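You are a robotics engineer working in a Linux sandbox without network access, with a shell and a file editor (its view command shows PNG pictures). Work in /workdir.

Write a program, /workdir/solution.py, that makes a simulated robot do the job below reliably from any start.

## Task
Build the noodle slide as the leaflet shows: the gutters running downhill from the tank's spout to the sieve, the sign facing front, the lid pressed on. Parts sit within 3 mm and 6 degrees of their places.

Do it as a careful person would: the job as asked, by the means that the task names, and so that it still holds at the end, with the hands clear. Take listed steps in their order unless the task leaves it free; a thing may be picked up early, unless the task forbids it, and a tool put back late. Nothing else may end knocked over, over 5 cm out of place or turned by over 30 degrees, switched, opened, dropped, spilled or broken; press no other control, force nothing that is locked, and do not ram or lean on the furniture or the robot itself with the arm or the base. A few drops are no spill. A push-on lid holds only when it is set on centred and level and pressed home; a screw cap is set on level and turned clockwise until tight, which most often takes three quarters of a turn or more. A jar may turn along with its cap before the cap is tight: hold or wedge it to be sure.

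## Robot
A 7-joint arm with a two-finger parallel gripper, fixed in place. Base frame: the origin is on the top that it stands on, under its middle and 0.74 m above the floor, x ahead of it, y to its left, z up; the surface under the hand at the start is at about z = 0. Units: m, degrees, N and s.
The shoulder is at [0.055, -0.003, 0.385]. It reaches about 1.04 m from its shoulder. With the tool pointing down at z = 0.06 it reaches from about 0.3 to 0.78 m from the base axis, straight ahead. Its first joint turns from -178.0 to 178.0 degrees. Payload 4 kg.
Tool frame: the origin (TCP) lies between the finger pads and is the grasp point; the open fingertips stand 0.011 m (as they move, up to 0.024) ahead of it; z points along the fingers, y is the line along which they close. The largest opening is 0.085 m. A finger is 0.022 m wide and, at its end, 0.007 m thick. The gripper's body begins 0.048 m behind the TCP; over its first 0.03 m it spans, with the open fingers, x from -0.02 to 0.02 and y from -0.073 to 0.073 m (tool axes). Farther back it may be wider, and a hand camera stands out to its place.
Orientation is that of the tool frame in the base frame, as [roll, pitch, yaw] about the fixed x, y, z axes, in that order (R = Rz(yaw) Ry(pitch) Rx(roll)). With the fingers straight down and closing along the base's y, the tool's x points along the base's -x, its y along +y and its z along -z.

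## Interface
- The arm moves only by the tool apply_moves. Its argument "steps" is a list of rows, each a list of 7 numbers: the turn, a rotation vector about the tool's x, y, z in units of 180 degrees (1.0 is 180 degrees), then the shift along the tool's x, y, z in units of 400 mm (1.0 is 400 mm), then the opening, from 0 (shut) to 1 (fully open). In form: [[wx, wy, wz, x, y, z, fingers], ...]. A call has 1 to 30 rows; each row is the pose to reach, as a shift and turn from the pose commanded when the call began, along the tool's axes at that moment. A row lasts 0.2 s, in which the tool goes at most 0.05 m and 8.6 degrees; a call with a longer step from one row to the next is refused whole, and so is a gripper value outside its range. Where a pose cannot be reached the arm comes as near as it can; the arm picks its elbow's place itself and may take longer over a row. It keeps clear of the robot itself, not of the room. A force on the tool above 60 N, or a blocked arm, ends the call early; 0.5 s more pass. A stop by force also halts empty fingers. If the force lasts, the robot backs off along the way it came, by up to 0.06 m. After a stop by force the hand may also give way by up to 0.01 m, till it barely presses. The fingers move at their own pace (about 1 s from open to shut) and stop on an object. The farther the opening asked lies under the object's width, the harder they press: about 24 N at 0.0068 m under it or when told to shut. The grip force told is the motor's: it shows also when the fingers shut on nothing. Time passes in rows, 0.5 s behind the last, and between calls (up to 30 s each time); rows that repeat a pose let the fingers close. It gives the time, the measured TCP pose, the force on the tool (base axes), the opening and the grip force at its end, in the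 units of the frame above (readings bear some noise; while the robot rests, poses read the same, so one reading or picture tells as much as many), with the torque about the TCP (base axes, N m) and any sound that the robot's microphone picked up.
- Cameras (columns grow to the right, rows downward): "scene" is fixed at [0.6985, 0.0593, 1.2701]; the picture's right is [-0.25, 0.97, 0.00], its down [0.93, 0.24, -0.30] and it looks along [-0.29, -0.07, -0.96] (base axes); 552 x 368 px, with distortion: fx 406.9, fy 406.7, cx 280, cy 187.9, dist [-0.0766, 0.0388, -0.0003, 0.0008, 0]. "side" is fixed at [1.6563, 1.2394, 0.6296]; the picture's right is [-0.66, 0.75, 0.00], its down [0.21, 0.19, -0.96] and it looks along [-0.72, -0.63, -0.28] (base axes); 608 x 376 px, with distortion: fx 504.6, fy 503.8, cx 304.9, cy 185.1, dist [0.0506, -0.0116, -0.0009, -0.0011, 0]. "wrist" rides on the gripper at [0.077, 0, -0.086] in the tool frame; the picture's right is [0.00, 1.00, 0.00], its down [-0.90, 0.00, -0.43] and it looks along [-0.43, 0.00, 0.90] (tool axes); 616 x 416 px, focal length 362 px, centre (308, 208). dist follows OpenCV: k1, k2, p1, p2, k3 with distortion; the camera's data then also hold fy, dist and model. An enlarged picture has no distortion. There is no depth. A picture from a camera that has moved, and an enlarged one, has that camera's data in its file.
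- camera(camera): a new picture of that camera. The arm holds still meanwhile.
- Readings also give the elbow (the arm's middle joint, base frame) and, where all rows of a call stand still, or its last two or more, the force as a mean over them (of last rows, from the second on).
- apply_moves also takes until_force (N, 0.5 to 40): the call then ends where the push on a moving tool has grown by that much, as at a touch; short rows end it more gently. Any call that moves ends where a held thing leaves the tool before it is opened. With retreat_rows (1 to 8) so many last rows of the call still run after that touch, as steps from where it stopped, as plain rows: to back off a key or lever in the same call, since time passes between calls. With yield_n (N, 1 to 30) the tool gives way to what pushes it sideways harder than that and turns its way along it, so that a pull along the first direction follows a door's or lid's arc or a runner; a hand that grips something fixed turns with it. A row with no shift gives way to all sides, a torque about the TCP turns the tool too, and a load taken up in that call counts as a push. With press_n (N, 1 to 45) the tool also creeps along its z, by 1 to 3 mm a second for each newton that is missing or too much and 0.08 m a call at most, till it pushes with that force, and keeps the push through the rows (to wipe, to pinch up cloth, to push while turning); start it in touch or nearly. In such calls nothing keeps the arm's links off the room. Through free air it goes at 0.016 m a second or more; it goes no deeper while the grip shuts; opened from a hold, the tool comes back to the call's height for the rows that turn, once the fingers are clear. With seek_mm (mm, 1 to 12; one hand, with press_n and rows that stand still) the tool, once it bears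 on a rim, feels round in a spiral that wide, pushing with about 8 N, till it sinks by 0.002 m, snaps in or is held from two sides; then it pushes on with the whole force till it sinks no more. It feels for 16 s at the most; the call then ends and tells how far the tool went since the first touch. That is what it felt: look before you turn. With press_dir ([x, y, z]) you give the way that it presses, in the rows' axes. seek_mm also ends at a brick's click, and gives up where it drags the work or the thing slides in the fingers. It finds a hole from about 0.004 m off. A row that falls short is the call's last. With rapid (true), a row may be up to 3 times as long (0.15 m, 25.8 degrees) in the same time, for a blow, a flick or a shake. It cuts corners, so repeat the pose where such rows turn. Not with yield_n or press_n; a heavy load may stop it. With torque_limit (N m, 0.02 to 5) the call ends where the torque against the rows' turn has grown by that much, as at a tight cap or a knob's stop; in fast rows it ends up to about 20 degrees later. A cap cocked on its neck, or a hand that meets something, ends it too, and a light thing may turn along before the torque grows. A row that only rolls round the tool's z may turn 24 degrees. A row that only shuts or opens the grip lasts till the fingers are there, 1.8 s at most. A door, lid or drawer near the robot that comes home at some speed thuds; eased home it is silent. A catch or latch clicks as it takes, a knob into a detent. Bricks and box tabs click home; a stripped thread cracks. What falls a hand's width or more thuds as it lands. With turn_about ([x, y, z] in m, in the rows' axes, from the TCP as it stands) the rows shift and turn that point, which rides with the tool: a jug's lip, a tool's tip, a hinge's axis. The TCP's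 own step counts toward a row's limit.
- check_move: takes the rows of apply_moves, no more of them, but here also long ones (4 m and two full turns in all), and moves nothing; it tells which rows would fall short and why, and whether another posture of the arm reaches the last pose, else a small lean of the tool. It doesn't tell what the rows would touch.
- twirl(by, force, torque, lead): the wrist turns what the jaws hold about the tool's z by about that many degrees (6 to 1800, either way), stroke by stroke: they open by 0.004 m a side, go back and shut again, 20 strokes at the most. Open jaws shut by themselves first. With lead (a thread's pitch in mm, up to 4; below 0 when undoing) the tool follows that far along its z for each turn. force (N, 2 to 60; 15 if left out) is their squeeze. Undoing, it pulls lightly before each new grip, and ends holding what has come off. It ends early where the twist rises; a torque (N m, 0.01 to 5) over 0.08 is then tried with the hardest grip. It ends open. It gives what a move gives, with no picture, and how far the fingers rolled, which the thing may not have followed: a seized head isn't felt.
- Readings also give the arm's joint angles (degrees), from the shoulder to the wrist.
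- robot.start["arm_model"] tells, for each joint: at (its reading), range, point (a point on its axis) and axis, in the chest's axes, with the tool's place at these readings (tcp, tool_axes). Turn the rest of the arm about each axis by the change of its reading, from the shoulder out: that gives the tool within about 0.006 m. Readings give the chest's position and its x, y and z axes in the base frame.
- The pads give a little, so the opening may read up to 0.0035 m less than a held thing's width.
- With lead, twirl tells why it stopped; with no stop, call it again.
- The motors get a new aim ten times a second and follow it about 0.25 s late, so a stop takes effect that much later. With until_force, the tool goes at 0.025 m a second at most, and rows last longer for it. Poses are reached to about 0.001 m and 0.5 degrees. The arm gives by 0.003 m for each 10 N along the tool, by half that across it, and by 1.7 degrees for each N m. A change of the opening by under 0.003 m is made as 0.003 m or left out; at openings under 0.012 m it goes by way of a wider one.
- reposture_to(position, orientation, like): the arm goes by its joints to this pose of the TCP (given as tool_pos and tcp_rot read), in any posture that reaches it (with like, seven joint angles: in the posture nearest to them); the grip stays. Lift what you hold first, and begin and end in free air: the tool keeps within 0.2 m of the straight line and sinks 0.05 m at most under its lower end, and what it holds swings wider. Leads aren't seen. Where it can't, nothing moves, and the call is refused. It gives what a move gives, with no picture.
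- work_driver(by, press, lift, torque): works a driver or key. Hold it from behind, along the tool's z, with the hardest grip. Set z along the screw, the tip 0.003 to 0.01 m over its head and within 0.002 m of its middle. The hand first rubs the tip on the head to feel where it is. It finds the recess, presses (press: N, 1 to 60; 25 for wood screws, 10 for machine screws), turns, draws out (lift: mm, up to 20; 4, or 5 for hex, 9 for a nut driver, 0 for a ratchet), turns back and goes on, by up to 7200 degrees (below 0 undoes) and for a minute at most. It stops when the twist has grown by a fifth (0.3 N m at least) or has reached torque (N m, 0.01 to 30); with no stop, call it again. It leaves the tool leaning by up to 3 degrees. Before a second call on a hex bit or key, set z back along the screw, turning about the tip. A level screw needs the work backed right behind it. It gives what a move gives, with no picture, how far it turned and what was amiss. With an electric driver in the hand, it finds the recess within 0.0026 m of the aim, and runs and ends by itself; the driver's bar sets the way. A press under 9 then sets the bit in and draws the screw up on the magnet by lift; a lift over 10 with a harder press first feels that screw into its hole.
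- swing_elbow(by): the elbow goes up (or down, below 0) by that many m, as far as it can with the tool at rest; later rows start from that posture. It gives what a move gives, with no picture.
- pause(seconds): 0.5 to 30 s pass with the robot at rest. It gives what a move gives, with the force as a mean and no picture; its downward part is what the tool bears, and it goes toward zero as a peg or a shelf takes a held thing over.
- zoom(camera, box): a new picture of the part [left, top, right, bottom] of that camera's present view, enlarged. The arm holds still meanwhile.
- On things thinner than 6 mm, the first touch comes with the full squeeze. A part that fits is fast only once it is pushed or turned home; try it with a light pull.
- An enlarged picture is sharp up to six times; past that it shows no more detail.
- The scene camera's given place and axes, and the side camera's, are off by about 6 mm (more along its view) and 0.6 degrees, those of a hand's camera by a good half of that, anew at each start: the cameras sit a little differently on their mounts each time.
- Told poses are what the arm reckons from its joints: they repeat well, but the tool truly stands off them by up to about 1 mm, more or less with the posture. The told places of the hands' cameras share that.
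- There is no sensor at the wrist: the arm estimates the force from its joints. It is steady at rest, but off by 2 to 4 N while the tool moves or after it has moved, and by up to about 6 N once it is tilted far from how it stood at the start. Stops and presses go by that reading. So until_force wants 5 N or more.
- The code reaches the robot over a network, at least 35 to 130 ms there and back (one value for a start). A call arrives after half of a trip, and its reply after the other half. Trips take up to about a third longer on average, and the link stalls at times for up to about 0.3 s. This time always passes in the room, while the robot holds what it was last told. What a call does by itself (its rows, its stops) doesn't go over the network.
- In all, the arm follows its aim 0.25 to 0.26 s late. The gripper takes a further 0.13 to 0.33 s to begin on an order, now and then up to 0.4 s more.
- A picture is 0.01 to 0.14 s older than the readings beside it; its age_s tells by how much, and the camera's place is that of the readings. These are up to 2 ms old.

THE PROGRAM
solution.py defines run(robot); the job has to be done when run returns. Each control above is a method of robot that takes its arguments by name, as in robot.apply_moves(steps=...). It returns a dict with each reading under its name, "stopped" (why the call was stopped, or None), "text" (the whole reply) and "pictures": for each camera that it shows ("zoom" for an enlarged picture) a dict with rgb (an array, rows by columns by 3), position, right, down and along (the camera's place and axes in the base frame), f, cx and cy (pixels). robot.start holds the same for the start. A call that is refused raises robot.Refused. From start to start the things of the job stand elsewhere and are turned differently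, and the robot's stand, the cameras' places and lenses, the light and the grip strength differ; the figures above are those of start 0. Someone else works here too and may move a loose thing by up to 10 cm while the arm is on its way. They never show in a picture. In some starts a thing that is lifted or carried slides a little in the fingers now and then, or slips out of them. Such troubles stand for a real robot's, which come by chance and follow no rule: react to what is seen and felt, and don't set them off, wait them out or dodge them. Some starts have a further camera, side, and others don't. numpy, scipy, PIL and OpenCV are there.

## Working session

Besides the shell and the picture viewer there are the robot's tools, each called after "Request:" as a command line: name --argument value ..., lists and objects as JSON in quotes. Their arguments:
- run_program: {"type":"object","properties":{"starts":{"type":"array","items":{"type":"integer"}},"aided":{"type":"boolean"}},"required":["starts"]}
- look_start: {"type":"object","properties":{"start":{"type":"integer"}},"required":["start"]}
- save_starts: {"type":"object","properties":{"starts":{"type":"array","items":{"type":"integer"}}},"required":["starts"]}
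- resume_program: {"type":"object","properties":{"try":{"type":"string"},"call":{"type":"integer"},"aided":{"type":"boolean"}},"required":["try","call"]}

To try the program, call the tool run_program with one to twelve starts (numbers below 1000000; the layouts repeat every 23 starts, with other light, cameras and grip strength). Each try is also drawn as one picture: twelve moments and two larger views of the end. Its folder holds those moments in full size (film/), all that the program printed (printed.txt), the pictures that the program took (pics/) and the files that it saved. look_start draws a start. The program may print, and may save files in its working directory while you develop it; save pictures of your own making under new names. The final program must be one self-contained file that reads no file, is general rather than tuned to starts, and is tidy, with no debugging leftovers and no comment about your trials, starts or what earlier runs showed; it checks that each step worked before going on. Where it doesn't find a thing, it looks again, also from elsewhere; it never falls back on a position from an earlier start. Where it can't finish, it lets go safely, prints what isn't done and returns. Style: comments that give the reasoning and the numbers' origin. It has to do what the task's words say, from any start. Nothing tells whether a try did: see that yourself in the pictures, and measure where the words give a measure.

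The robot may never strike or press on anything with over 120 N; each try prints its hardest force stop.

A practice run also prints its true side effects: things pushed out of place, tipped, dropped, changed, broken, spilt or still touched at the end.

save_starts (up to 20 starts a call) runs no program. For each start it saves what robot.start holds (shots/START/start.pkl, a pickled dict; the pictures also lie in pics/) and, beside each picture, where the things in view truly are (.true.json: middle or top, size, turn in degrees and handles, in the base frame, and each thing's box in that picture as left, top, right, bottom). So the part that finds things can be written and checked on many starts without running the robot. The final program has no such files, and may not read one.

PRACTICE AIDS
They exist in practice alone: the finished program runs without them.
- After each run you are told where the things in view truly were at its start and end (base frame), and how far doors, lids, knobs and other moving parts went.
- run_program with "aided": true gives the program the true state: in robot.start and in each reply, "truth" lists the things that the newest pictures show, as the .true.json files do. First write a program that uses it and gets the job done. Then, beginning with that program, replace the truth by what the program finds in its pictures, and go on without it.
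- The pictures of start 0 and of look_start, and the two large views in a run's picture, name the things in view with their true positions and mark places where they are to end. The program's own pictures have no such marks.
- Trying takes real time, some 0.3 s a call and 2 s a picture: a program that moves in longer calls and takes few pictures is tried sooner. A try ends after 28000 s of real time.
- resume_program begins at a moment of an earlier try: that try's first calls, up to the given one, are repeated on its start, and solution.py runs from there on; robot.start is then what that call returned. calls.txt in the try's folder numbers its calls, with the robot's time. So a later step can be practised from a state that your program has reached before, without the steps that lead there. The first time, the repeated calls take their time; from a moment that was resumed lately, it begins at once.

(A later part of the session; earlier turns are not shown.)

```bash
cd /workdir && cat src/e_colours.py | cut -c1-200 && cat src/f_sight.py src/g_search.py
```

```text
# -------------------------------------------------------------------- colours

# Each colour is a mixture of Gaussians, fitted to labelled pictures. A row holds the share in
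# per cent, then the means and the spreads of warmth, greenness and brightness (see `tones`),
# in hundredths and relative to the table top.
COLOURS = {
    TABLE: [(58, 0, 0, 0, 4, 1, 18), (35, 0, 0, -25, 5, 1, 25), (6, 7, 2, -67, 5, 2, 32),
            (1, 26, 4, -85, 12, 3, 74)],
    WOOD: [(48, 70, 9, 34, 5, 1, 13), (28, 77, 10, 21, 4, 1, 17), (12, 68, 8, -39, 10, 2, 45),
           (7, 92, 12, -48, 14, 2, 35), (6, 58, 8, 43, 6, 3, 12)],
    CREAM: [(34, 66, 14, 16, 5, 2, 20), (23, 77, 17, -21, 6, 2, 41), (22, 57, 11, 35, 6, 2, 17),
            (12, 90, 22, -77, 8, 4, 40), (8, 49, 9, -40, 14, 3, 40)],
    GREEN: [(36, 88, 46, -10, 8, 4, 24), (33, 77, 37, -33, 12, 6, 42), (19, 57, 27, -27, 9, 5, 25),
            (8, 101, 52, -88, 12, 12, 41), (4, 41, 20, -55, 13, 5, 43)],
    NODE: [(54, 86, 37, -58, 7, 3, 33), (46, 76, 32, -64, 7, 3, 34)],
    BROWN: [(46, 66, -3, -67, 16, 3, 32), (29, 90, 3, -71, 11, 4, 26), (17, 115, 9, -112, 16, 5, 38),
            (9, 79, -1, -139, 18, 5, 27)],
    WHITE: [(60, 28, 2, -23, 6, 1, 41), (19, 23, 1, 44, 4, 1, 21), (9, 11, 0, -25, 8, 1, 33),
            (6, 48, 4, 15, 8, 2, 27), (6, 51, 4, -68, 14, 3, 55)],
    BLUE: [(38, -53, -10, -73, 17, 3, 32), (24, 10, -10, -44, 13, 3, 27), (20, 43, -1, -28, 14, 4, 40),
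           (18, -26, -5, -64, 12, 2, 28)],
    WEAVE: [(52, 97, 14, -17, 7, 2, 26), (25, 87, 9, -36, 8, 3, 37), (23, 115, 17, -69, 11, 4, 35)],
    HOLE: [(37, 99, 13, -82, 8, 2, 32), (35, 81, 9, -52, 9, 2, 33), (27, 126, 20, -122, 15, 5, 36)],
    PAPER: [(65, 36, 2, 30, 4, 1, 19), (35, 63, 8, -18, 28, 6, 29)],
    PRINT: [(59, 22, 0, 26, 11, 3, 27), (41, -35, -9, -52, 32, 4, 36)],
}
TONE_LOW, TONE_STEP, TONE_BINS = np.array([-1.6, -0.5, -2.6]), np.array([0.035, 0.02, 0.12]), (110, 70, 32)


def tones(rgb):
    """In logarithms, exposure and colour cast only add a constant to these three."""
    red, green, blue = np.moveaxis(np.log(rgb.astype(np.float32) + 4), -1, 0)
    return np.stack([red - blue, green - (red + blue) / 2, green], -1)


@functools.cache
def evidence_table():
    """For each bin of tones, the logarithm of each colour's probability."""
    centres = TONE_LOW + (np.indices(TONE_BINS).reshape(3, -1).T + 0.5) * TONE_STEP
    density = np.zeros((len(centres), UNKNOWN + 1), np.float32)
    for colour, rows in COLOURS.items():
        for share, *numbers in np.array(rows) / 100:
            mean, spread = numbers[:3], numbers[3:]
            density[:, colour] += share / np.prod(spread) * np.exp(-0.5 * (((centres - mean) / spread) ** 2).sum(1))
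    density[-1, [WOOD, CREAM, WHITE, PAPER, PRINT]] = 300, 200, 100, 100, 100  # the bin for glare
    density[:, UNKNOWN] = 1.0  # tones that fit nothing speak for no colour
    table = np.log(density / density.sum(1, keepdims=True) + 0.004)
    table[:, UNKNOWN] = -1.5
    return table


# ---------------------------------------------------------------------- sight

class View:
    """A picture of the hand camera, with the hand as it stood in it.

    `mount` is the camera's error on its mount; all views share the one array.
    """

    def __init__(self, picture, hand, mount):
        axes = np.stack([picture[name] for name in ("right", "down", "along")], 1)
        self.told = pose(picture["position"], Rotation.from_matrix(axes).as_matrix())
        self.mount, self.hand = mount, hand
        self.focal, self.centre = picture["f"], np.array([picture["cx"], picture["cy"]])
        self.size = np.array(picture["rgb"].shape[1::-1])
        smooth = cv2.GaussianBlur(picture["rgb"].astype(np.float32), (0, 0), 0.7)
        self.image, self.tones, self.bins = np.sqrt(smooth) * 16, tones(smooth), None
        self.glaring = smooth.max(2) > 250

    @property
    def camera(self):
        return self.told @ self.mount

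    def balance(self, table_tone):
        index = ((self.tones - table_tone - TONE_LOW) / TONE_STEP).astype(int)
        self.bins = np.ravel_multi_index(np.moveaxis(index, -1, 0), TONE_BINS, mode="clip")
        self.bins[self.glaring] = -1
        return self

    def evidence(self, pixels, colours):
        column, row = np.moveaxis(np.clip(pixels, 0, self.size - 1).astype(int), -1, 0)
        return evidence_table()[self.bins[row, column], colours]

    def project(self, points):
        local = apply(inverse(self.camera), points)
        return local[..., :2] / np.maximum(local[..., 2:], 0.005) * self.focal + self.centre

    def shows(self, pixels, margin=3):
        return ((pixels > margin) & (pixels < self.size - margin)).all(-1)

    def grid(self, step):
        return np.stack(np.meshgrid(*(np.arange(step / 2, size, step) for size in self.size)), -1)

    def render(self, things, pixels):
        """Depth, colour and index of the thing that each pixel should show."""
        rays = np.c_[(pixels.reshape(-1, 2) - self.centre) / self.focal, np.ones(pixels.size // 2)]
        found = cast([*things, self.hand], self.camera, rays)
        return [values.reshape(pixels.shape[:-1]) for values in found]


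def cast(things, camera, rays):
    depth, colour, owner = np.full(len(rays), np.inf), np.full(len(rays), UNKNOWN), np.full(len(rays), -1)
    for index, thing in enumerate(things):
        shape, frame = thing.shape, inverse(camera) @ thing.pose
        vertices = apply(frame, shape.vertices)
        near = np.arange(len(rays))
        if vertices[:, 2].min() > 0.005:
            flat = vertices[:, :2] / vertices[:, 2:]
            near = near[((rays[:, :2] > flat.min(0)) & (rays[:, :2] < flat.max(0))).all(1)]
        if not len(near):
            continue
        quads, normals = vertices[shape.faces], shape.normals @ frame[:3, :3].T
        offsets = (normals * quads[:, 0]).sum(1)
        front = np.nonzero(offsets < 0)[0]
        # A ray passes through a face if it lies on the inner side of all four of its edges.
        fences = np.cross(quads[front], np.roll(quads[front], -1, 1)).astype(np.float32)
        inside = np.ones((len(near), len(front)), bool)
        for fence in fences.transpose(1, 2, 0):
            inside &= rays[near].astype(np.float32) @ fence <= 0
        ray, face = np.nonzero(inside)
        ray, face = near[ray], front[face]
        distance = offsets[face] / np.minimum((rays[ray] * normals[face]).sum(1), -1e-9)
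        np.minimum.at(depth, ray, distance)
        first = distance == depth[ray]
        colour[ray[first]], owner[ray[first]] = shape.colours[face[first]], index
    return depth, colour, owner


def outline(view, thing, scene, spacing):
    """Points on the thing's visible edges, their pixels, and the directions across the edges there."""
    shape, eye = thing.shape, view.camera[:3, 3]
    vertices = apply(thing.pose, shape.vertices)
    facing = (shape.normals @ thing.pose[:3, :3].T * (vertices[shape.faces[:, 0]] - eye)).sum(1) < 0
    left, right = facing[shape.edges[:, 2]], facing[shape.edges[:, 3]]
    starts, ends = vertices[shape.edges[(left != right) | (left & shape.marked), :2].T]
    sights = (starts + ends) / 2 - eye
    lengths = np.linalg.norm(np.cross(ends - starts, sights), axis=1) / (sights ** 2).sum(1) * view.focal
    passed = np.r_[0, np.cumsum(lengths)]
    marks = np.arange(spacing / 2, passed[-1], spacing)
    edge = np.searchsorted(passed, marks) - 1
    along = (ends - starts)[edge]
    points = starts[edge] + along * ((marks - passed[edge]) / lengths[edge])[:, None]
    pixels, depth = view.project(points), apply(inverse(view.camera), points)[:, 2]
    keep = view.shows(pixels) & (depth > 0.02)
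    keep[keep] = view.render(scene, pixels[keep])[0] > depth[keep] - 0.7 * MM
    tangent = unit(view.project(points + unit(along) * 0.1 * MM) - pixels)
    return points[keep], pixels[keep], (tangent[:, ::-1] * [1, -1])[keep]


def match_edges(view, thing, scene, reach):
    """Looks for the thing's edges up to `reach` (m) from where they should be.

    Returns the edge points, how their pixels move across the edge for a move of the point,
    how far off the edge was found (pixels), the weight of that find and the search width.
    """
    pixel_size = max(np.linalg.norm(thing.middle - view.camera[:3, 3]), 0.1) / view.focal
    spacing = np.clip(thing.shape.radius / pixel_size / 25, 2.5, 7)
    points, pixels, across = outline(view, thing, scene, spacing)
    width = int(np.clip(reach / pixel_size, 2, 30)) + 1
    steps, sides = np.arange(-width, width + 1), np.array([-5, -3, -1.5, 1.5, 3, 5])
    _, colours, owners = view.render(scene, pixels[:, None] + across[:, None] * sides[:, None])
    keep = (owners != len(scene)).all(1)  # the hand's model is too rough to trust its outline
    points, pixels, across, colours = points[keep], pixels[keep], across[keep], colours[keep]
    if not len(points):
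        return None

    def across_edge(offsets):
        return pixels[:, None] + across[:, None] * offsets[:, None]

    line_ = (across_edge(np.arange(-width - 1, width + 2)) - 0.5).astype(np.float32)
    tangent = (across[:, None, ::-1] * [1, -1]).astype(np.float32)
    profile = sum(cv2.remap(view.image, line_ + tangent * off, None, cv2.INTER_LINEAR,
                            borderMode=cv2.BORDER_REPLICATE) for off in (-1.5, 0, 1.5)) / 3
    slope = np.linalg.norm(profile[:, 2:] - profile[:, :-2], axis=2) / 2
    likeness = np.mean([view.evidence(across_edge(steps + side), colours[:, [k]])
                        for k, side in enumerate(sides)], 0)
    peak = (slope[:, 1:-1] >= slope[:, :-2]) & (slope[:, 1:-1] >= slope[:, 2:])
    merit = likeness + np.log(np.minimum(slope, 20) + 1) - (steps / width) ** 2
    row, best = np.arange(len(points)), np.where(peak, merit[:, 1:-1], -np.inf).argmax(1) + 1
    before, at, after = slope[row, best - 1], slope[row, best], slope[row, best + 1]
    offsets = steps[best] + np.clip(0.5 * (before - after) / np.minimum(before - 2 * at + after, -1e-6), -1, 1)
    weights = peak.any(1) * np.clip((at - 1.5) / 5, 0, 1) * np.clip((likeness[row, best] + 4) / 2, 0, 1)
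    if reach > 2 * MM:  # in a wide search, a crease within one colour is easily mistaken
        weights[(colours[:, 1:5] == colours[:, [1]]).all(1)] *= 0.3
    local = apply(inverse(view.camera), points)
    motion = np.c_[across, -(across * local[:, :2]).sum(1) / local[:, 2]] * view.focal / local[:, 2:]
    return points, motion @ view.camera[:3, :3].T, offsets, weights, np.full(len(points), width)


# How far a pose may be off: shifts along x, y, z in mm, then turns about them in degrees.
RESTING, ANYHOW, KNOWN_MOUNT = (20, 20, 0.2, 0.1, 0.1, 20), (20,) * 6, (1e-3,) * 6


def fit(things, views, scene, spread=RESTING, reaches=(8, 5, 3, 1.8, 1.2), axes=np.eye(3), mount=KNOWN_MOUNT):
    """Moves the things as one body, and the camera's mount, till the edges lie on those in the views."""
    spreads = np.r_[spread, mount] * np.tile(np.repeat([MM, np.radians(1)], 3), 2)
    total = np.zeros(12)
    for reach in reaches:
        rows, found, pivot = [], [], pose(things[0].middle, axes)
        for thing, view in itertools.product(things, views):
            match = match_edges(view, thing, scene, reach * MM)
            if match:
                points, motion, *result = match
                of_body, of_camera = motion @ axes, -motion @ view.camera[:3, :3]
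                rows.append(np.c_[of_body, np.cross(apply(inverse(pivot), points), of_body),
                                  of_camera, np.cross(apply(inverse(view.camera), points), of_camera)])
                found.append(result)
        if not rows:
            return
        rows, step = np.concatenate(rows) * spreads, np.zeros(12)
        offsets, weights, widths = np.concatenate(found, 1)
        for scale in (1.0, 0.5, 0.3, 0.2, 0.2):  # ever less trust in edges that disagree with the rest
            trust = weights / (1 + ((offsets - rows @ step) / (scale * widths)) ** 2)
            step = np.linalg.solve(rows.T * trust @ rows + np.eye(12), rows.T @ (trust * offsets) - total)
        total += step
        for thing in things:
            thing.pose = pivot @ nudge((step * spreads)[:6]) @ inverse(pivot) @ thing.pose
        views[0].mount[:] = views[0].mount @ nudge((step * spreads)[6:])


# ------------------------------------------------------------- finding things

CELL = 0.005
WORK_AREA = np.array([[-0.25, -0.85], [0.8, 0.85]])  # corners of all that the arm can reach


def table_tone(views):
    """The table top's tone: it is the bluest thing that fills much of the pictures."""
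    seen = np.concatenate([view.tones[:view.size[1] * 3 // 5:4, ::4].reshape(-1, 3) for view in views])
    warmth = np.percentile(seen[:, 0], 10)
    return np.median(seen[np.abs(seen[:, 0] - warmth) < 0.1], 0)


def from_above(view, image, area, height):
    """A coarse map of the picture, laid out on the level plane at `height`; x runs down the rows."""
    scale = image.shape[1] / view.size[0]
    lens = np.array([[view.focal, 0, view.centre[0]], [0, view.focal, view.centre[1]], [0, 0, 1]])
    lens = np.array([[scale, 0, -0.5], [0, scale, -0.5], [0, 0, 1]]) @ lens
    plane = np.array([[0, CELL, area[0, 0]], [CELL, 0, area[0, 1]], [0, 0, height], [0, 0, 1]])
    size = np.ceil((area[1] - area[0]) / CELL).astype(int)
    warp = lens @ inverse(view.camera)[:3] @ plane
    result = cv2.warpPerspective(image.astype(np.float32), warp, size[::-1].tolist(),
                                 flags=cv2.INTER_LINEAR | cv2.WARP_INVERSE_MAP)
    ahead = np.arange(size[0])[:, None] * warp[2, 1] + np.arange(size[1]) * warp[2, 0] + warp[2, 2] > 0
    return result * ahead


def find_table(views):
    """The table's corners: the bounds of the largest patch of its colour."""
    votes = sum(from_above(view, view.evidence(view.grid(2), TABLE) > -0.7, WORK_AREA, 0) for view in views)
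    patch = cv2.morphologyEx((votes > 0.5).astype(np.uint8), cv2.MORPH_OPEN, np.ones((7, 7)))
    _, _, boxes, _ = cv2.connectedComponentsWithStats(cv2.morphologyEx(patch, cv2.MORPH_CLOSE, np.ones((9, 9))))
    y, x, width, length, _ = max(boxes[1:], key=lambda box: box[4])
    return WORK_AREA[0] + np.array([[x, y], [x + length, y + width]]) * CELL


def lying_ways(shape):
    """The ways, other than upright, in which a part can lie on a level top."""
    if shape is SIGN:  # on a face, propped up by its collar, or on an edge
        return [turn("x", 92.5), turn("y", 90)]
    if shape is GUTTER:  # on a rim and its foot, or on both rims
        return [turn("x", 83), turn("x", -83), turn("x", 180) @ turn("y", -5)]
    if shape is TANK:  # with its spout up or to a side, or on its mouth
        return [turn("y", -90) @ turn("z", angle) for angle in (0, 60, -60, 115, -115)] + [turn("x", 180)]
    if shape is LID:  # on its knob and rim, or on its knob alone
        return [turn("x", 143), turn("x", 180)]
    if shape is CUP:
        return [turn("x", 90), turn("x", 180)]
    return [turn("x", 90 if shape.turns == 4 else 180)]


def resting(shape, ways, heights=(0,)):
    """The poses in which the shape, turned in these ways, reaches down to these heights (mm)."""
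    return [shift(z=height * MM - apply(way, shape.vertices)[:, 2].min()) @ way
            for way in ways for height in heights]


def surface_dots(shape, rest):
    """About 150 points that show from above, each with its colour and its weight."""
    thing, dots = Thing(shape, rest), []
    rays = np.c_[np.mgrid[-40:41, -40:41].reshape(2, -1).T / 40 * shape.radius / 3, np.ones(81 ** 2)]
    for bearing in range(45, 360, 90):
        camera = pose(thing.middle) @ turn("z", bearing) @ turn("x", 158) @ shift(z=-3)
        depth, colour, owner = cast([thing], camera, rays)
        dots.append(np.c_[apply(camera, rays[owner == 0] * depth[owner == 0, None]), colour[owner == 0]])
    dots = np.random.default_rng(0).permutation(np.concatenate(dots))[:150]
    dots = np.c_[dots, np.ones(len(dots))]
    if shape is LEAFLET:  # the wall has its colour too, so it is known by where the paper ends
        rim = [(0.012, y, 0) for y in np.linspace(-0.2, 0.2, 40)]
        rim += [(-0.55 * z, y, z) for z in np.linspace(0, 0.15, 15) for y in (-0.222, 0.222)]
        dots = np.r_[dots, [(*point, PAPER, -1) for point in rim]]
    return dots


def candidates(shape, ways, views, scene, area, count):
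    """The poses in which the shape best explains what the scene so far leaves unexplained."""
    margin = int(2.1 * shape.radius / CELL) + 1
    padded = area + np.array([[-margin], [margin]]) * CELL
    size = np.ceil((padded[1] - padded[0]) / CELL).astype(int) - 2 * margin
    pictures = []
    for view in views:
        pixels = view.grid(4)
        depth, expected, owner = view.render(scene, pixels)
        slope = np.dstack([(pixels - view.centre) / view.focal, np.ones(depth.shape)]) @ view.camera[2, :3]
        front = np.where(owner == len(scene), 9, view.camera[2, 3] + slope * np.minimum(depth, 9))
        own = {colour: view.evidence(pixels, colour) for colour in set(shape.colours)}
        # Seen from another side, a dot may show another of the shape's colours.
        any_own, known = np.max(list(own.values()), 0) - 1.5, view.evidence(pixels, expected)
        pictures.append((view, front, {c: np.maximum(own[c], any_own) - known for c in own}))

    @functools.cache
    def layer(level, colour):
        total, seen = 0, 0
        for view, front, gains in pictures:
            open_ = front < level * CELL + 0.015
            total += from_above(view, gains[colour] * open_, padded, level * CELL)
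            seen += from_above(view, open_, padded, level * CELL)
        return total / (seen + 0.5)

    found = []
    for way in ways:
        dots = surface_dots(shape, way)
        dots[:, :2] -= apply(way, shape.centre)[:2]
        upright = abs(way[2, 2]) > 0.999
        span = 360 if not upright else 360 / shape.turns if shape.turns else 1
        steps = int(np.ceil(span / 360 * np.linalg.norm(dots[:, :2], axis=1).max() * 2 * np.pi / 0.012))
        for yaw in np.arange(steps) * span / steps:
            score = np.zeros(size, np.float32)
            cells = np.round(np.c_[apply(turn("z", yaw), dots[:, :3]) / CELL + [margin, margin, 0], dots[:, 3:]])
            for x, y, level, colour, weight in cells.astype(int).tolist():
                score += weight * layer(level, colour)[x:x + size[0], y:y + size[1]]
            for _ in range(2):
                x, y = np.unravel_index(score.argmax(), size)
                place = area[0] + np.array([x, y]) * CELL
                frame = shift(*place) @ turn("z", yaw) @ shift(*-apply(way, shape.centre)[:2]) @ way
                found.append((score[x, y] / len(dots), frame))
                score[max(x - 5, 0):x + 6, max(y - 5, 0):y + 6] = -np.inf
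    result = []
    for score, frame in sorted(found, key=lambda entry: -entry[0]):
        if len(result) < count and score > 0.3 and all(
                distance > 0.02 or angle > 40 for distance, angle in (apart(frame, other) for _, other in result)):
            result.append((score, frame))
    return result


def agreement(thing, views, scene):
    """The share of the thing's edges that the views bear out, and how many edge points they show."""
    matches = [match for view in views if (match := match_edges(view, thing, scene, 2 * MM))]
    if not matches:
        return 0.0, 0
    offsets, weights, widths = np.concatenate([match[2:] for match in matches], 1)
    return (weights * np.exp(-(offsets / (0.45 * widths)) ** 2)).mean(), len(offsets)
```

```bash
cd /workdir && cat src/h_arm.py src/i_bench.py
```

```text
# ------------------------------------------------------------------------ arm

class Trouble(Exception):
    """A step didn't go as planned."""


class Arm:
    def __init__(self, robot):
        self.robot, self.opening = robot, 85
        self.load = None  # the thing in the fingers, posed in the tool frame
        self.spin = robot.start["joint angles"][6]
        self.note(robot.start)
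        self.aim = self.tool  # the pose last commanded, from which the rows of a call count

    def call(self, control, **arguments):
        try:
            self.note(getattr(self.robot, control)(**arguments))
        except self.robot.Refused as refusal:
            raise Trouble(f"a move was refused: {refusal}") from refusal

    def note(self, reply):
        axes = Rotation.from_euler("xyz", reply["tcp_rot"], degrees=True).as_matrix()
        self.tool = pose(reply["tool_pos"], axes)
        self.spin = polar(self.tool, self.spin)[5]
        self.gap, self.stopped = reply["finger_gap"] / MM, reply["stopped"]

    @property
    def hand(self):
        gap = int(np.clip(round(self.gap), 0, 85))
        return hand_shape(gap, gap)

    def rows(self, poses, **options):
        """One call through these poses."""
        steps = np.array([twist(inverse(self.aim) @ frame) for frame in poses])
        steps = np.c_[steps[:, 3:] / np.pi, steps[:, :3] / 0.4, np.full(len(steps), self.opening / 85)]
        self.call("apply_moves", steps=steps.round(6).tolist(), **options)
        # After a stop, or at the edge of its reach, the arm's aim is where it stands. Otherwise
        # what's left is mostly friction; taking over a third of it keeps errors from adding up.
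        short = self.stopped or apart(poses[-1], self.tool)[0] > 4 * MM
        self.aim = self.tool if short else between(poses[-1], self.tool, 0.3)
        if self.load and self.gap < 1:
            raise Trouble("it has slipped out of the fingers")
        if self.stopped and not options:
            raise Trouble(self.stopped)

    def follow(self, poses, pace=0.035, **options):
        """Runs along the poses at up to `pace` a row, easing in and out of each call."""
        poses = [self.aim, *poses]
        effort = np.cumsum([0] + [max(distance / pace, angle / 6.5, 1e-6)
                                  for distance, angle in map(apart, poses, poses[1:])])
        bounds = np.linspace(0, effort[-1], 2 + int(effort[-1] / 24))
        for begin, end in zip(bounds, bounds[1:]):
            speeds = np.r_[0.3, 0.7, np.ones(max(int(np.ceil(end - begin)) - 2, 0)), 0.7, 0.3]
            marks = np.interp(begin + (end - begin) * np.cumsum(speeds) / speeds.sum(), effort, range(len(poses)))
            index = np.minimum(marks.astype(int), len(poses) - 2)
            self.rows([between(poses[at], poses[at + 1], share) for at, share in zip(index, marks - index)],
                      **options)
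            if self.stopped:
                return

    def go(self, target, pace=0.02):
        """Straight to the target, and again if the tool ends up beside it."""
        for allowed in (0.3, 1.2, 1.2):  # mm, and a third as many degrees
            distance, angle = apart(self.tool, target)
            if distance < allowed * MM and angle < allowed / 3:
                return
            self.follow(line(self.aim, target), pace)
        if apart(self.tool, target)[0] > 3 * MM:
            raise Trouble("the arm doesn't get there")

    def feel(self, target, force, pace):
        """Straight towards the target till the tool meets `force`; tells whether it did."""
        start = self.aim
        self.follow(line(start, target), pace, until_force=force)
        if self.stopped:  # the aim then stays on the line, as far along as the tool got
            way = (target - start)[:3, 3]
            self.aim = between(start, target, (self.tool - start)[:3, 3] @ way / (way @ way))
        return bool(self.stopped)

    def seek(self, force):
        """Feels round on a rim for the opening below, and pushes the load into it."""
        down = self.aim[:3, :3].T @ -UP
        self.rows([self.aim] * 3, press_n=force, seek_mm=4, press_dir=down.round(4).tolist())
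        self.aim = self.tool

    def travel(self, target, things, area, lowest=0.0):
        legs = route(self.aim, target, self.spin, self.hand, self.load, Obstacles(things), area, lowest)
        if legs is None:
            raise Trouble("there is no clear way")
        for leg in legs:
            if len(leg) > 1:
                self.follow(leg, 0.025 if self.load else 0.035)
                if apart(self.tool, leg[-1])[0] > 0.02:
                    raise Trouble("the arm doesn't get there")
        self.go(target)

    def set_fingers(self, opening):
        if opening != self.opening:
            self.opening = opening
            self.rows([self.aim] * 3)


# --------------------------------------------------- what is where on the table

# Tool poses, as for unpolar, whose pictures together cover the table from right to left.
SURVEY = [(-48, 0.37, 0.51, -7, -19, -22), (-35, 0.37, 0.5, 2, -8, 15), (0, 0.2, 0.51, 0, -20, 0),
          (27, 0.36, 0.44, -4, 3, 48), (50, 0.38, 0.52, -5, -14, -20), (82, 0.38, 0.52, -3, -15, -12)]
# Large and plain things first: what they explain can't then be mistaken for a small thing.
PARTS = [POLES[6], POLES[5], POLES[4], POLES[3], *[GUTTER] * 5, TUB, SIEVE, TANK, POLES[2], POLES[1],
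         SIGN, CUP, CUP, LID]
MOUNT_ERROR = (3, 3, 6, 0.4, 0.4, 0.4)  # as stated for the hand camera
NARROW, WIDE = (1.8, 1.5, 1, 1), (7, 5, 3.5, 2.5, 2, 1.5, 1)  # how far edges are sought, in mm
# A model in its right place has 0.65 to 0.9 of its edges borne out, in a wrong place up to 0.3.
SURE, LIKELY = 0.55, 0.35


def lookalikes(thing):
    """Its pose, and those turned about its axis or slid along it that are easily confused with it."""
    shape = thing.shape
    angles = range(0, 360, 20) if shape is TANK else {1: (0, 180), 4: (0, 30, 60)}.get(shape.turns, [0])
    slides = []
    if shape is GUTTER:
        slides = [at_mm(x=along) for along in range(-66, 67, 12)]
    elif shape.turns > 1 and lean(thing.pose) > 45:
        slides = [at_mm(z=along) for along in (-40, -26, -13, 13, 26, 40)]
    return [thing.pose @ change for change in [turn("z", angle) for angle in angles] + slides]


def merit(thing, views, scene):
    """How well a pose fits, by its edges and a little by the colours inside them."""
    colours = []
    for view in views:
        corners = view.project(apply(thing.pose, thing.shape.vertices))
        low, high = np.clip([corners.min(0), corners.max(0)], 0, view.size)
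        pixels = low + (high - low) * (np.mgrid[:30, :30].reshape(2, -1).T + 0.5) / 30
        _, colour, owner = view.render(scene, pixels)
        colours.append(view.evidence(pixels, colour)[(owner == scene.index(thing)) & view.shows(pixels)])
    colours = np.concatenate(colours)
    return agreement(thing, views, scene)[0] + 0.1 * (colours.mean() if len(colours) else -5)


class Bench:
    """The things on the table, and the ways of looking for them."""

    def __init__(self, robot):
        self.robot, self.arm, self.mount = robot, Arm(robot), np.eye(4)
        self.camera_in_tool = inverse(self.arm.tool) @ View(robot.start["pictures"]["wrist"], None, None).told
        self.things, self.tone, self.area, self.sweeps = [Thing(STAND)], np.zeros(3), WORK_AREA, 0
        self.table = self.leaflet = self.board = self.rack = None
        self.board_home = None  # the board's pose as measured from many sides

    def without(self, *these):
        return [thing for thing in self.things if thing not in these]

    def parts(self, shape=None):
        return [thing for thing in self.things if thing.shape in ([shape] if shape else PARTS)]

    def missing(self):
        return [shape for at, shape in enumerate(PARTS) if PARTS[:at].count(shape) >= len(self.parts(shape))]

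    def look(self):
        view = View(self.robot.camera(camera="wrist")["pictures"]["wrist"], None, self.mount)
        # The told place of the camera has an offset of its own; the tool's reading hasn't.
        view.told = self.arm.tool @ self.camera_in_tool
        view.hand = Thing(self.arm.hand, self.arm.tool)
        return view.balance(self.tone)

    def sweep(self):
        """Pictures of the whole table from high up, from the nearer end on, and each time from elsewhere."""
        arm, views = self.arm, []
        aside = np.array([8, 0, 0, 0, 0, 25]) * (0, 1, -1, 0.5, -0.5)[self.sweeps % 5]
        self.sweeps += 1
        for numbers in SURVEY[::1 if arm.tool[1, 3] < 0 else -1]:
            tool = unpolar(*numbers + aside)
            if Obstacles(self.things).gaps(tool, arm.hand).min() < 0.025:
                tool = unpolar(*numbers)
            arm.travel(tool, self.things, self.area, lowest=0.44)
            views.append(self.look())
        return views

    def views_of(self, point, distance, spins, lowest=0.0):
        """Pictures of `point` from that far, with the hand spun about so; fewer where it has no room."""
        tools = np.array([pose(point) @ turn("z", heading) @ turn("x", 180) @ turn("y", pitch)
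                          @ shift(*-apply(self.camera_in_tool, (distance + more) * UP))
                          for more in (0, 0.07, 0.14, 0.21) for heading in range(0, 360, 15)
                          for pitch in (0, -15, 15, -30, 30)])
        farther = np.linalg.norm(tools[:, :3, 3] - point, axis=1) * 8
        obstacles, views = Obstacles(self.things), []
        for spin in spins:
            costs = strain(tools) + np.abs(polar(tools)[:, 5] - spin) / 30 + farther
            for tool in tools[np.argsort(costs)[:np.isfinite(costs).sum()]]:
                if tool[2, 3] >= lowest and obstacles.gaps(tool, self.arm.hand).min() > 0.025:
                    self.arm.travel(tool, self.things, self.area, lowest)
                    views.append(self.look())
                    break
        return views

    def refine(self, thing, views, spread, guesses=(), doubt=None, axes=np.eye(3)):
        """Fits a known thing anew and tells how well it fits.

        It is sought close to its pose, then more widely round each guess, with the spread `doubt`.
        """
        fit([thing], views, self.things, spread, NARROW, axes)
        if guesses:
            options = [(merit(thing, views, self.things) + 0.03, thing.pose)]  # a guess must do clearly better
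            for thing.pose in guesses:
                fit([thing], views, self.things, doubt or spread, WIDE, axes)
                options.append((merit(thing, views, self.things), thing.pose))
            best = max(options, key=lambda option: option[0])
            thing.pose = best[1]
            if best is not options[0]:
                fit([thing], views, self.things, doubt or spread, WIDE[2:], axes)
        return agreement(thing, views, self.things)[0]

    def search(self, shape, views, ways, spread, reaches, guesses=()):
        """The thing of this shape that the views show best, with its merit and agreement."""
        spots = [RACK_SIGN_HOLE] if shape is SIGN else RACK_HOLES if shape.turns == 4 else []
        holes = [self.rack.pose @ at_mm(*spot, RACK_TOP - TENON) for spot in spots if self.rack]
        options, known = [], Obstacles(self.things)
        for score, frame in [*candidates(shape, ways, views, self.things, self.area, 5),
                             *((1, guess) for guess in guesses)]:
            for hole in holes:
                if apart(hole, frame)[0] < 0.017 and lean(frame) < 5:
                    frame = nearest_alike(shape, hole, frame)
            thing = Thing(shape, frame)
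            fit([thing], views, self.things + [thing], spread, reaches)
            thing.fallen = spread is ANYHOW
            if shape not in PARTS or known.overlap(thing) < 0.3:  # else its edges are another thing's
                options.append((merit(thing, views, self.things + [thing]) + 0.1 * score, thing))
        quality, thing = max(options, key=lambda option: option[0], default=(-1, None))
        return quality, agreement(thing, views, self.things + [thing])[0] if thing else 0, thing

    def find(self, shape, views, guesses=(), anyhow=False, reaches=(6, 4, 2.5)):
        """Adds the thing of this shape if the views show one: as it is laid out, or else lying anyhow."""
        ways = [np.eye(4), *lying_ways(shape)]
        stages = [(resting(shape, ways if shape is SIGN else ways[:1]), RESTING, reaches, guesses)]
        if anyhow:
            leaning = [turn(axis, angle) @ way for way in ways for axis in "xy" for angle in (-25, 25)]
            stages += [(resting(shape, ways, (0, BOARD_TOP)), ANYHOW, (12, 9, 6, 4, 3, 2), guesses),
                       (resting(shape, leaning, (0, BOARD_TOP)), ANYHOW, (12, 9, 6, 4, 3, 2)),
                       (resting(shape, ways, range(55, 300, 30)), ANYHOW, (12, 9, 6, 4, 3, 2))]
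        best = -1, 0, None
        for stage in stages:
            best = max(best, self.search(shape, views, *stage), key=lambda option: option[0])
            if best[1] > SURE:
                break
        if best[1] < LIKELY and shape in PARTS or not best[2]:
            return None
        self.things.append(best[2])
        return best[2]

    def find_room(self, views):
        self.tone = table_tone(views)
        self.area = find_table([view.balance(self.tone) for view in views])
        (back, right), (front, left) = self.area / MM
        top = at_mm((front + back) / 2, (left + right) / 2)
        self.table = Thing(Shape("table").block((front - back) / 2, (left - right) / 2, -30, 0, TABLE, top).finish())
        wall = Thing(Shape("wall").block(100, 2000, -700, 2000, UNKNOWN).finish(), at_mm(back - 115))
        self.things += [self.table, wall]  # the table stands against the wall

    def find_board(self, views):
        options, mount = [], self.mount.copy()
        for _, frame in candidates(BOARD, [np.eye(4)], views, self.things, self.area, 3):
            board, self.mount[:] = Thing(BOARD, frame), mount
            fit([board], views, self.things + [board], reaches=(12, 8, 5, 3), mount=MOUNT_ERROR)
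            options.append((agreement(board, views, self.things + [board])[0], board, self.mount.copy()))
        share, board, self.mount[:] = max(options, key=lambda option: option[0], default=(0, None, mount))
        if share < LIKELY:
            self.mount[:] = mount
            raise Trouble("the board isn't to be seen")
        self.board, self.board_home = board, None
        self.things.append(board)

    def measure_board(self, views):
        """Close pictures with the hand turned three ways tell the camera mount's shift from its tilt."""
        views = views + self.views_of(self.board.middle, 0.2, (0, -100, 100))
        fit([self.board], views, self.things, reaches=(6, 4, 2.5, 1.5, 1, 1), mount=MOUNT_ERROR)
        self.board_home = self.board.pose
        for thing in self.parts() + [self.rack] * bool(self.rack):
            fit([thing], views, self.things, ANYHOW if thing.fallen else RESTING, (4, 2.5, 1.5))

    def inspect(self, thing, views):
        """Fits a thing that may lie anyhow to these and to two closer pictures; tells how well."""
        views = views + self.views_of(thing.middle, max(0.2, 1.8 * thing.shape.radius), (-60, 60))
        thing.close_up = True
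        return self.refine(thing, views, ANYHOW if thing.fallen else RESTING, lookalikes(thing))

    def survey(self, views, guesses):
        """Finds whatever isn't known; `guesses` are things as they may well be."""
        first = not self.table
        if first:
            self.find_room(views)
        if self.board not in self.things:
            self.find_board(views)
        self.leaflet = self.leaflet or self.find(LEAFLET, views, reaches=(15, 10, 6, 3))
        self.rack = self.rack or self.find(RACK, views)
        found = [self.find(shape, views, [guess.pose for guess in guesses if guess.shape is shape], not first)
                 for shape in self.missing()]
        if self.board_home is None:
            if self.rack:  # which way round it stands shows once its poles are known
                self.refine(self.rack, views, RESTING, lookalikes(self.rack))
            self.measure_board(views)
        for thing in found:
            if thing and not first and self.inspect(thing, views) < LIKELY:
                self.things.remove(thing)
```

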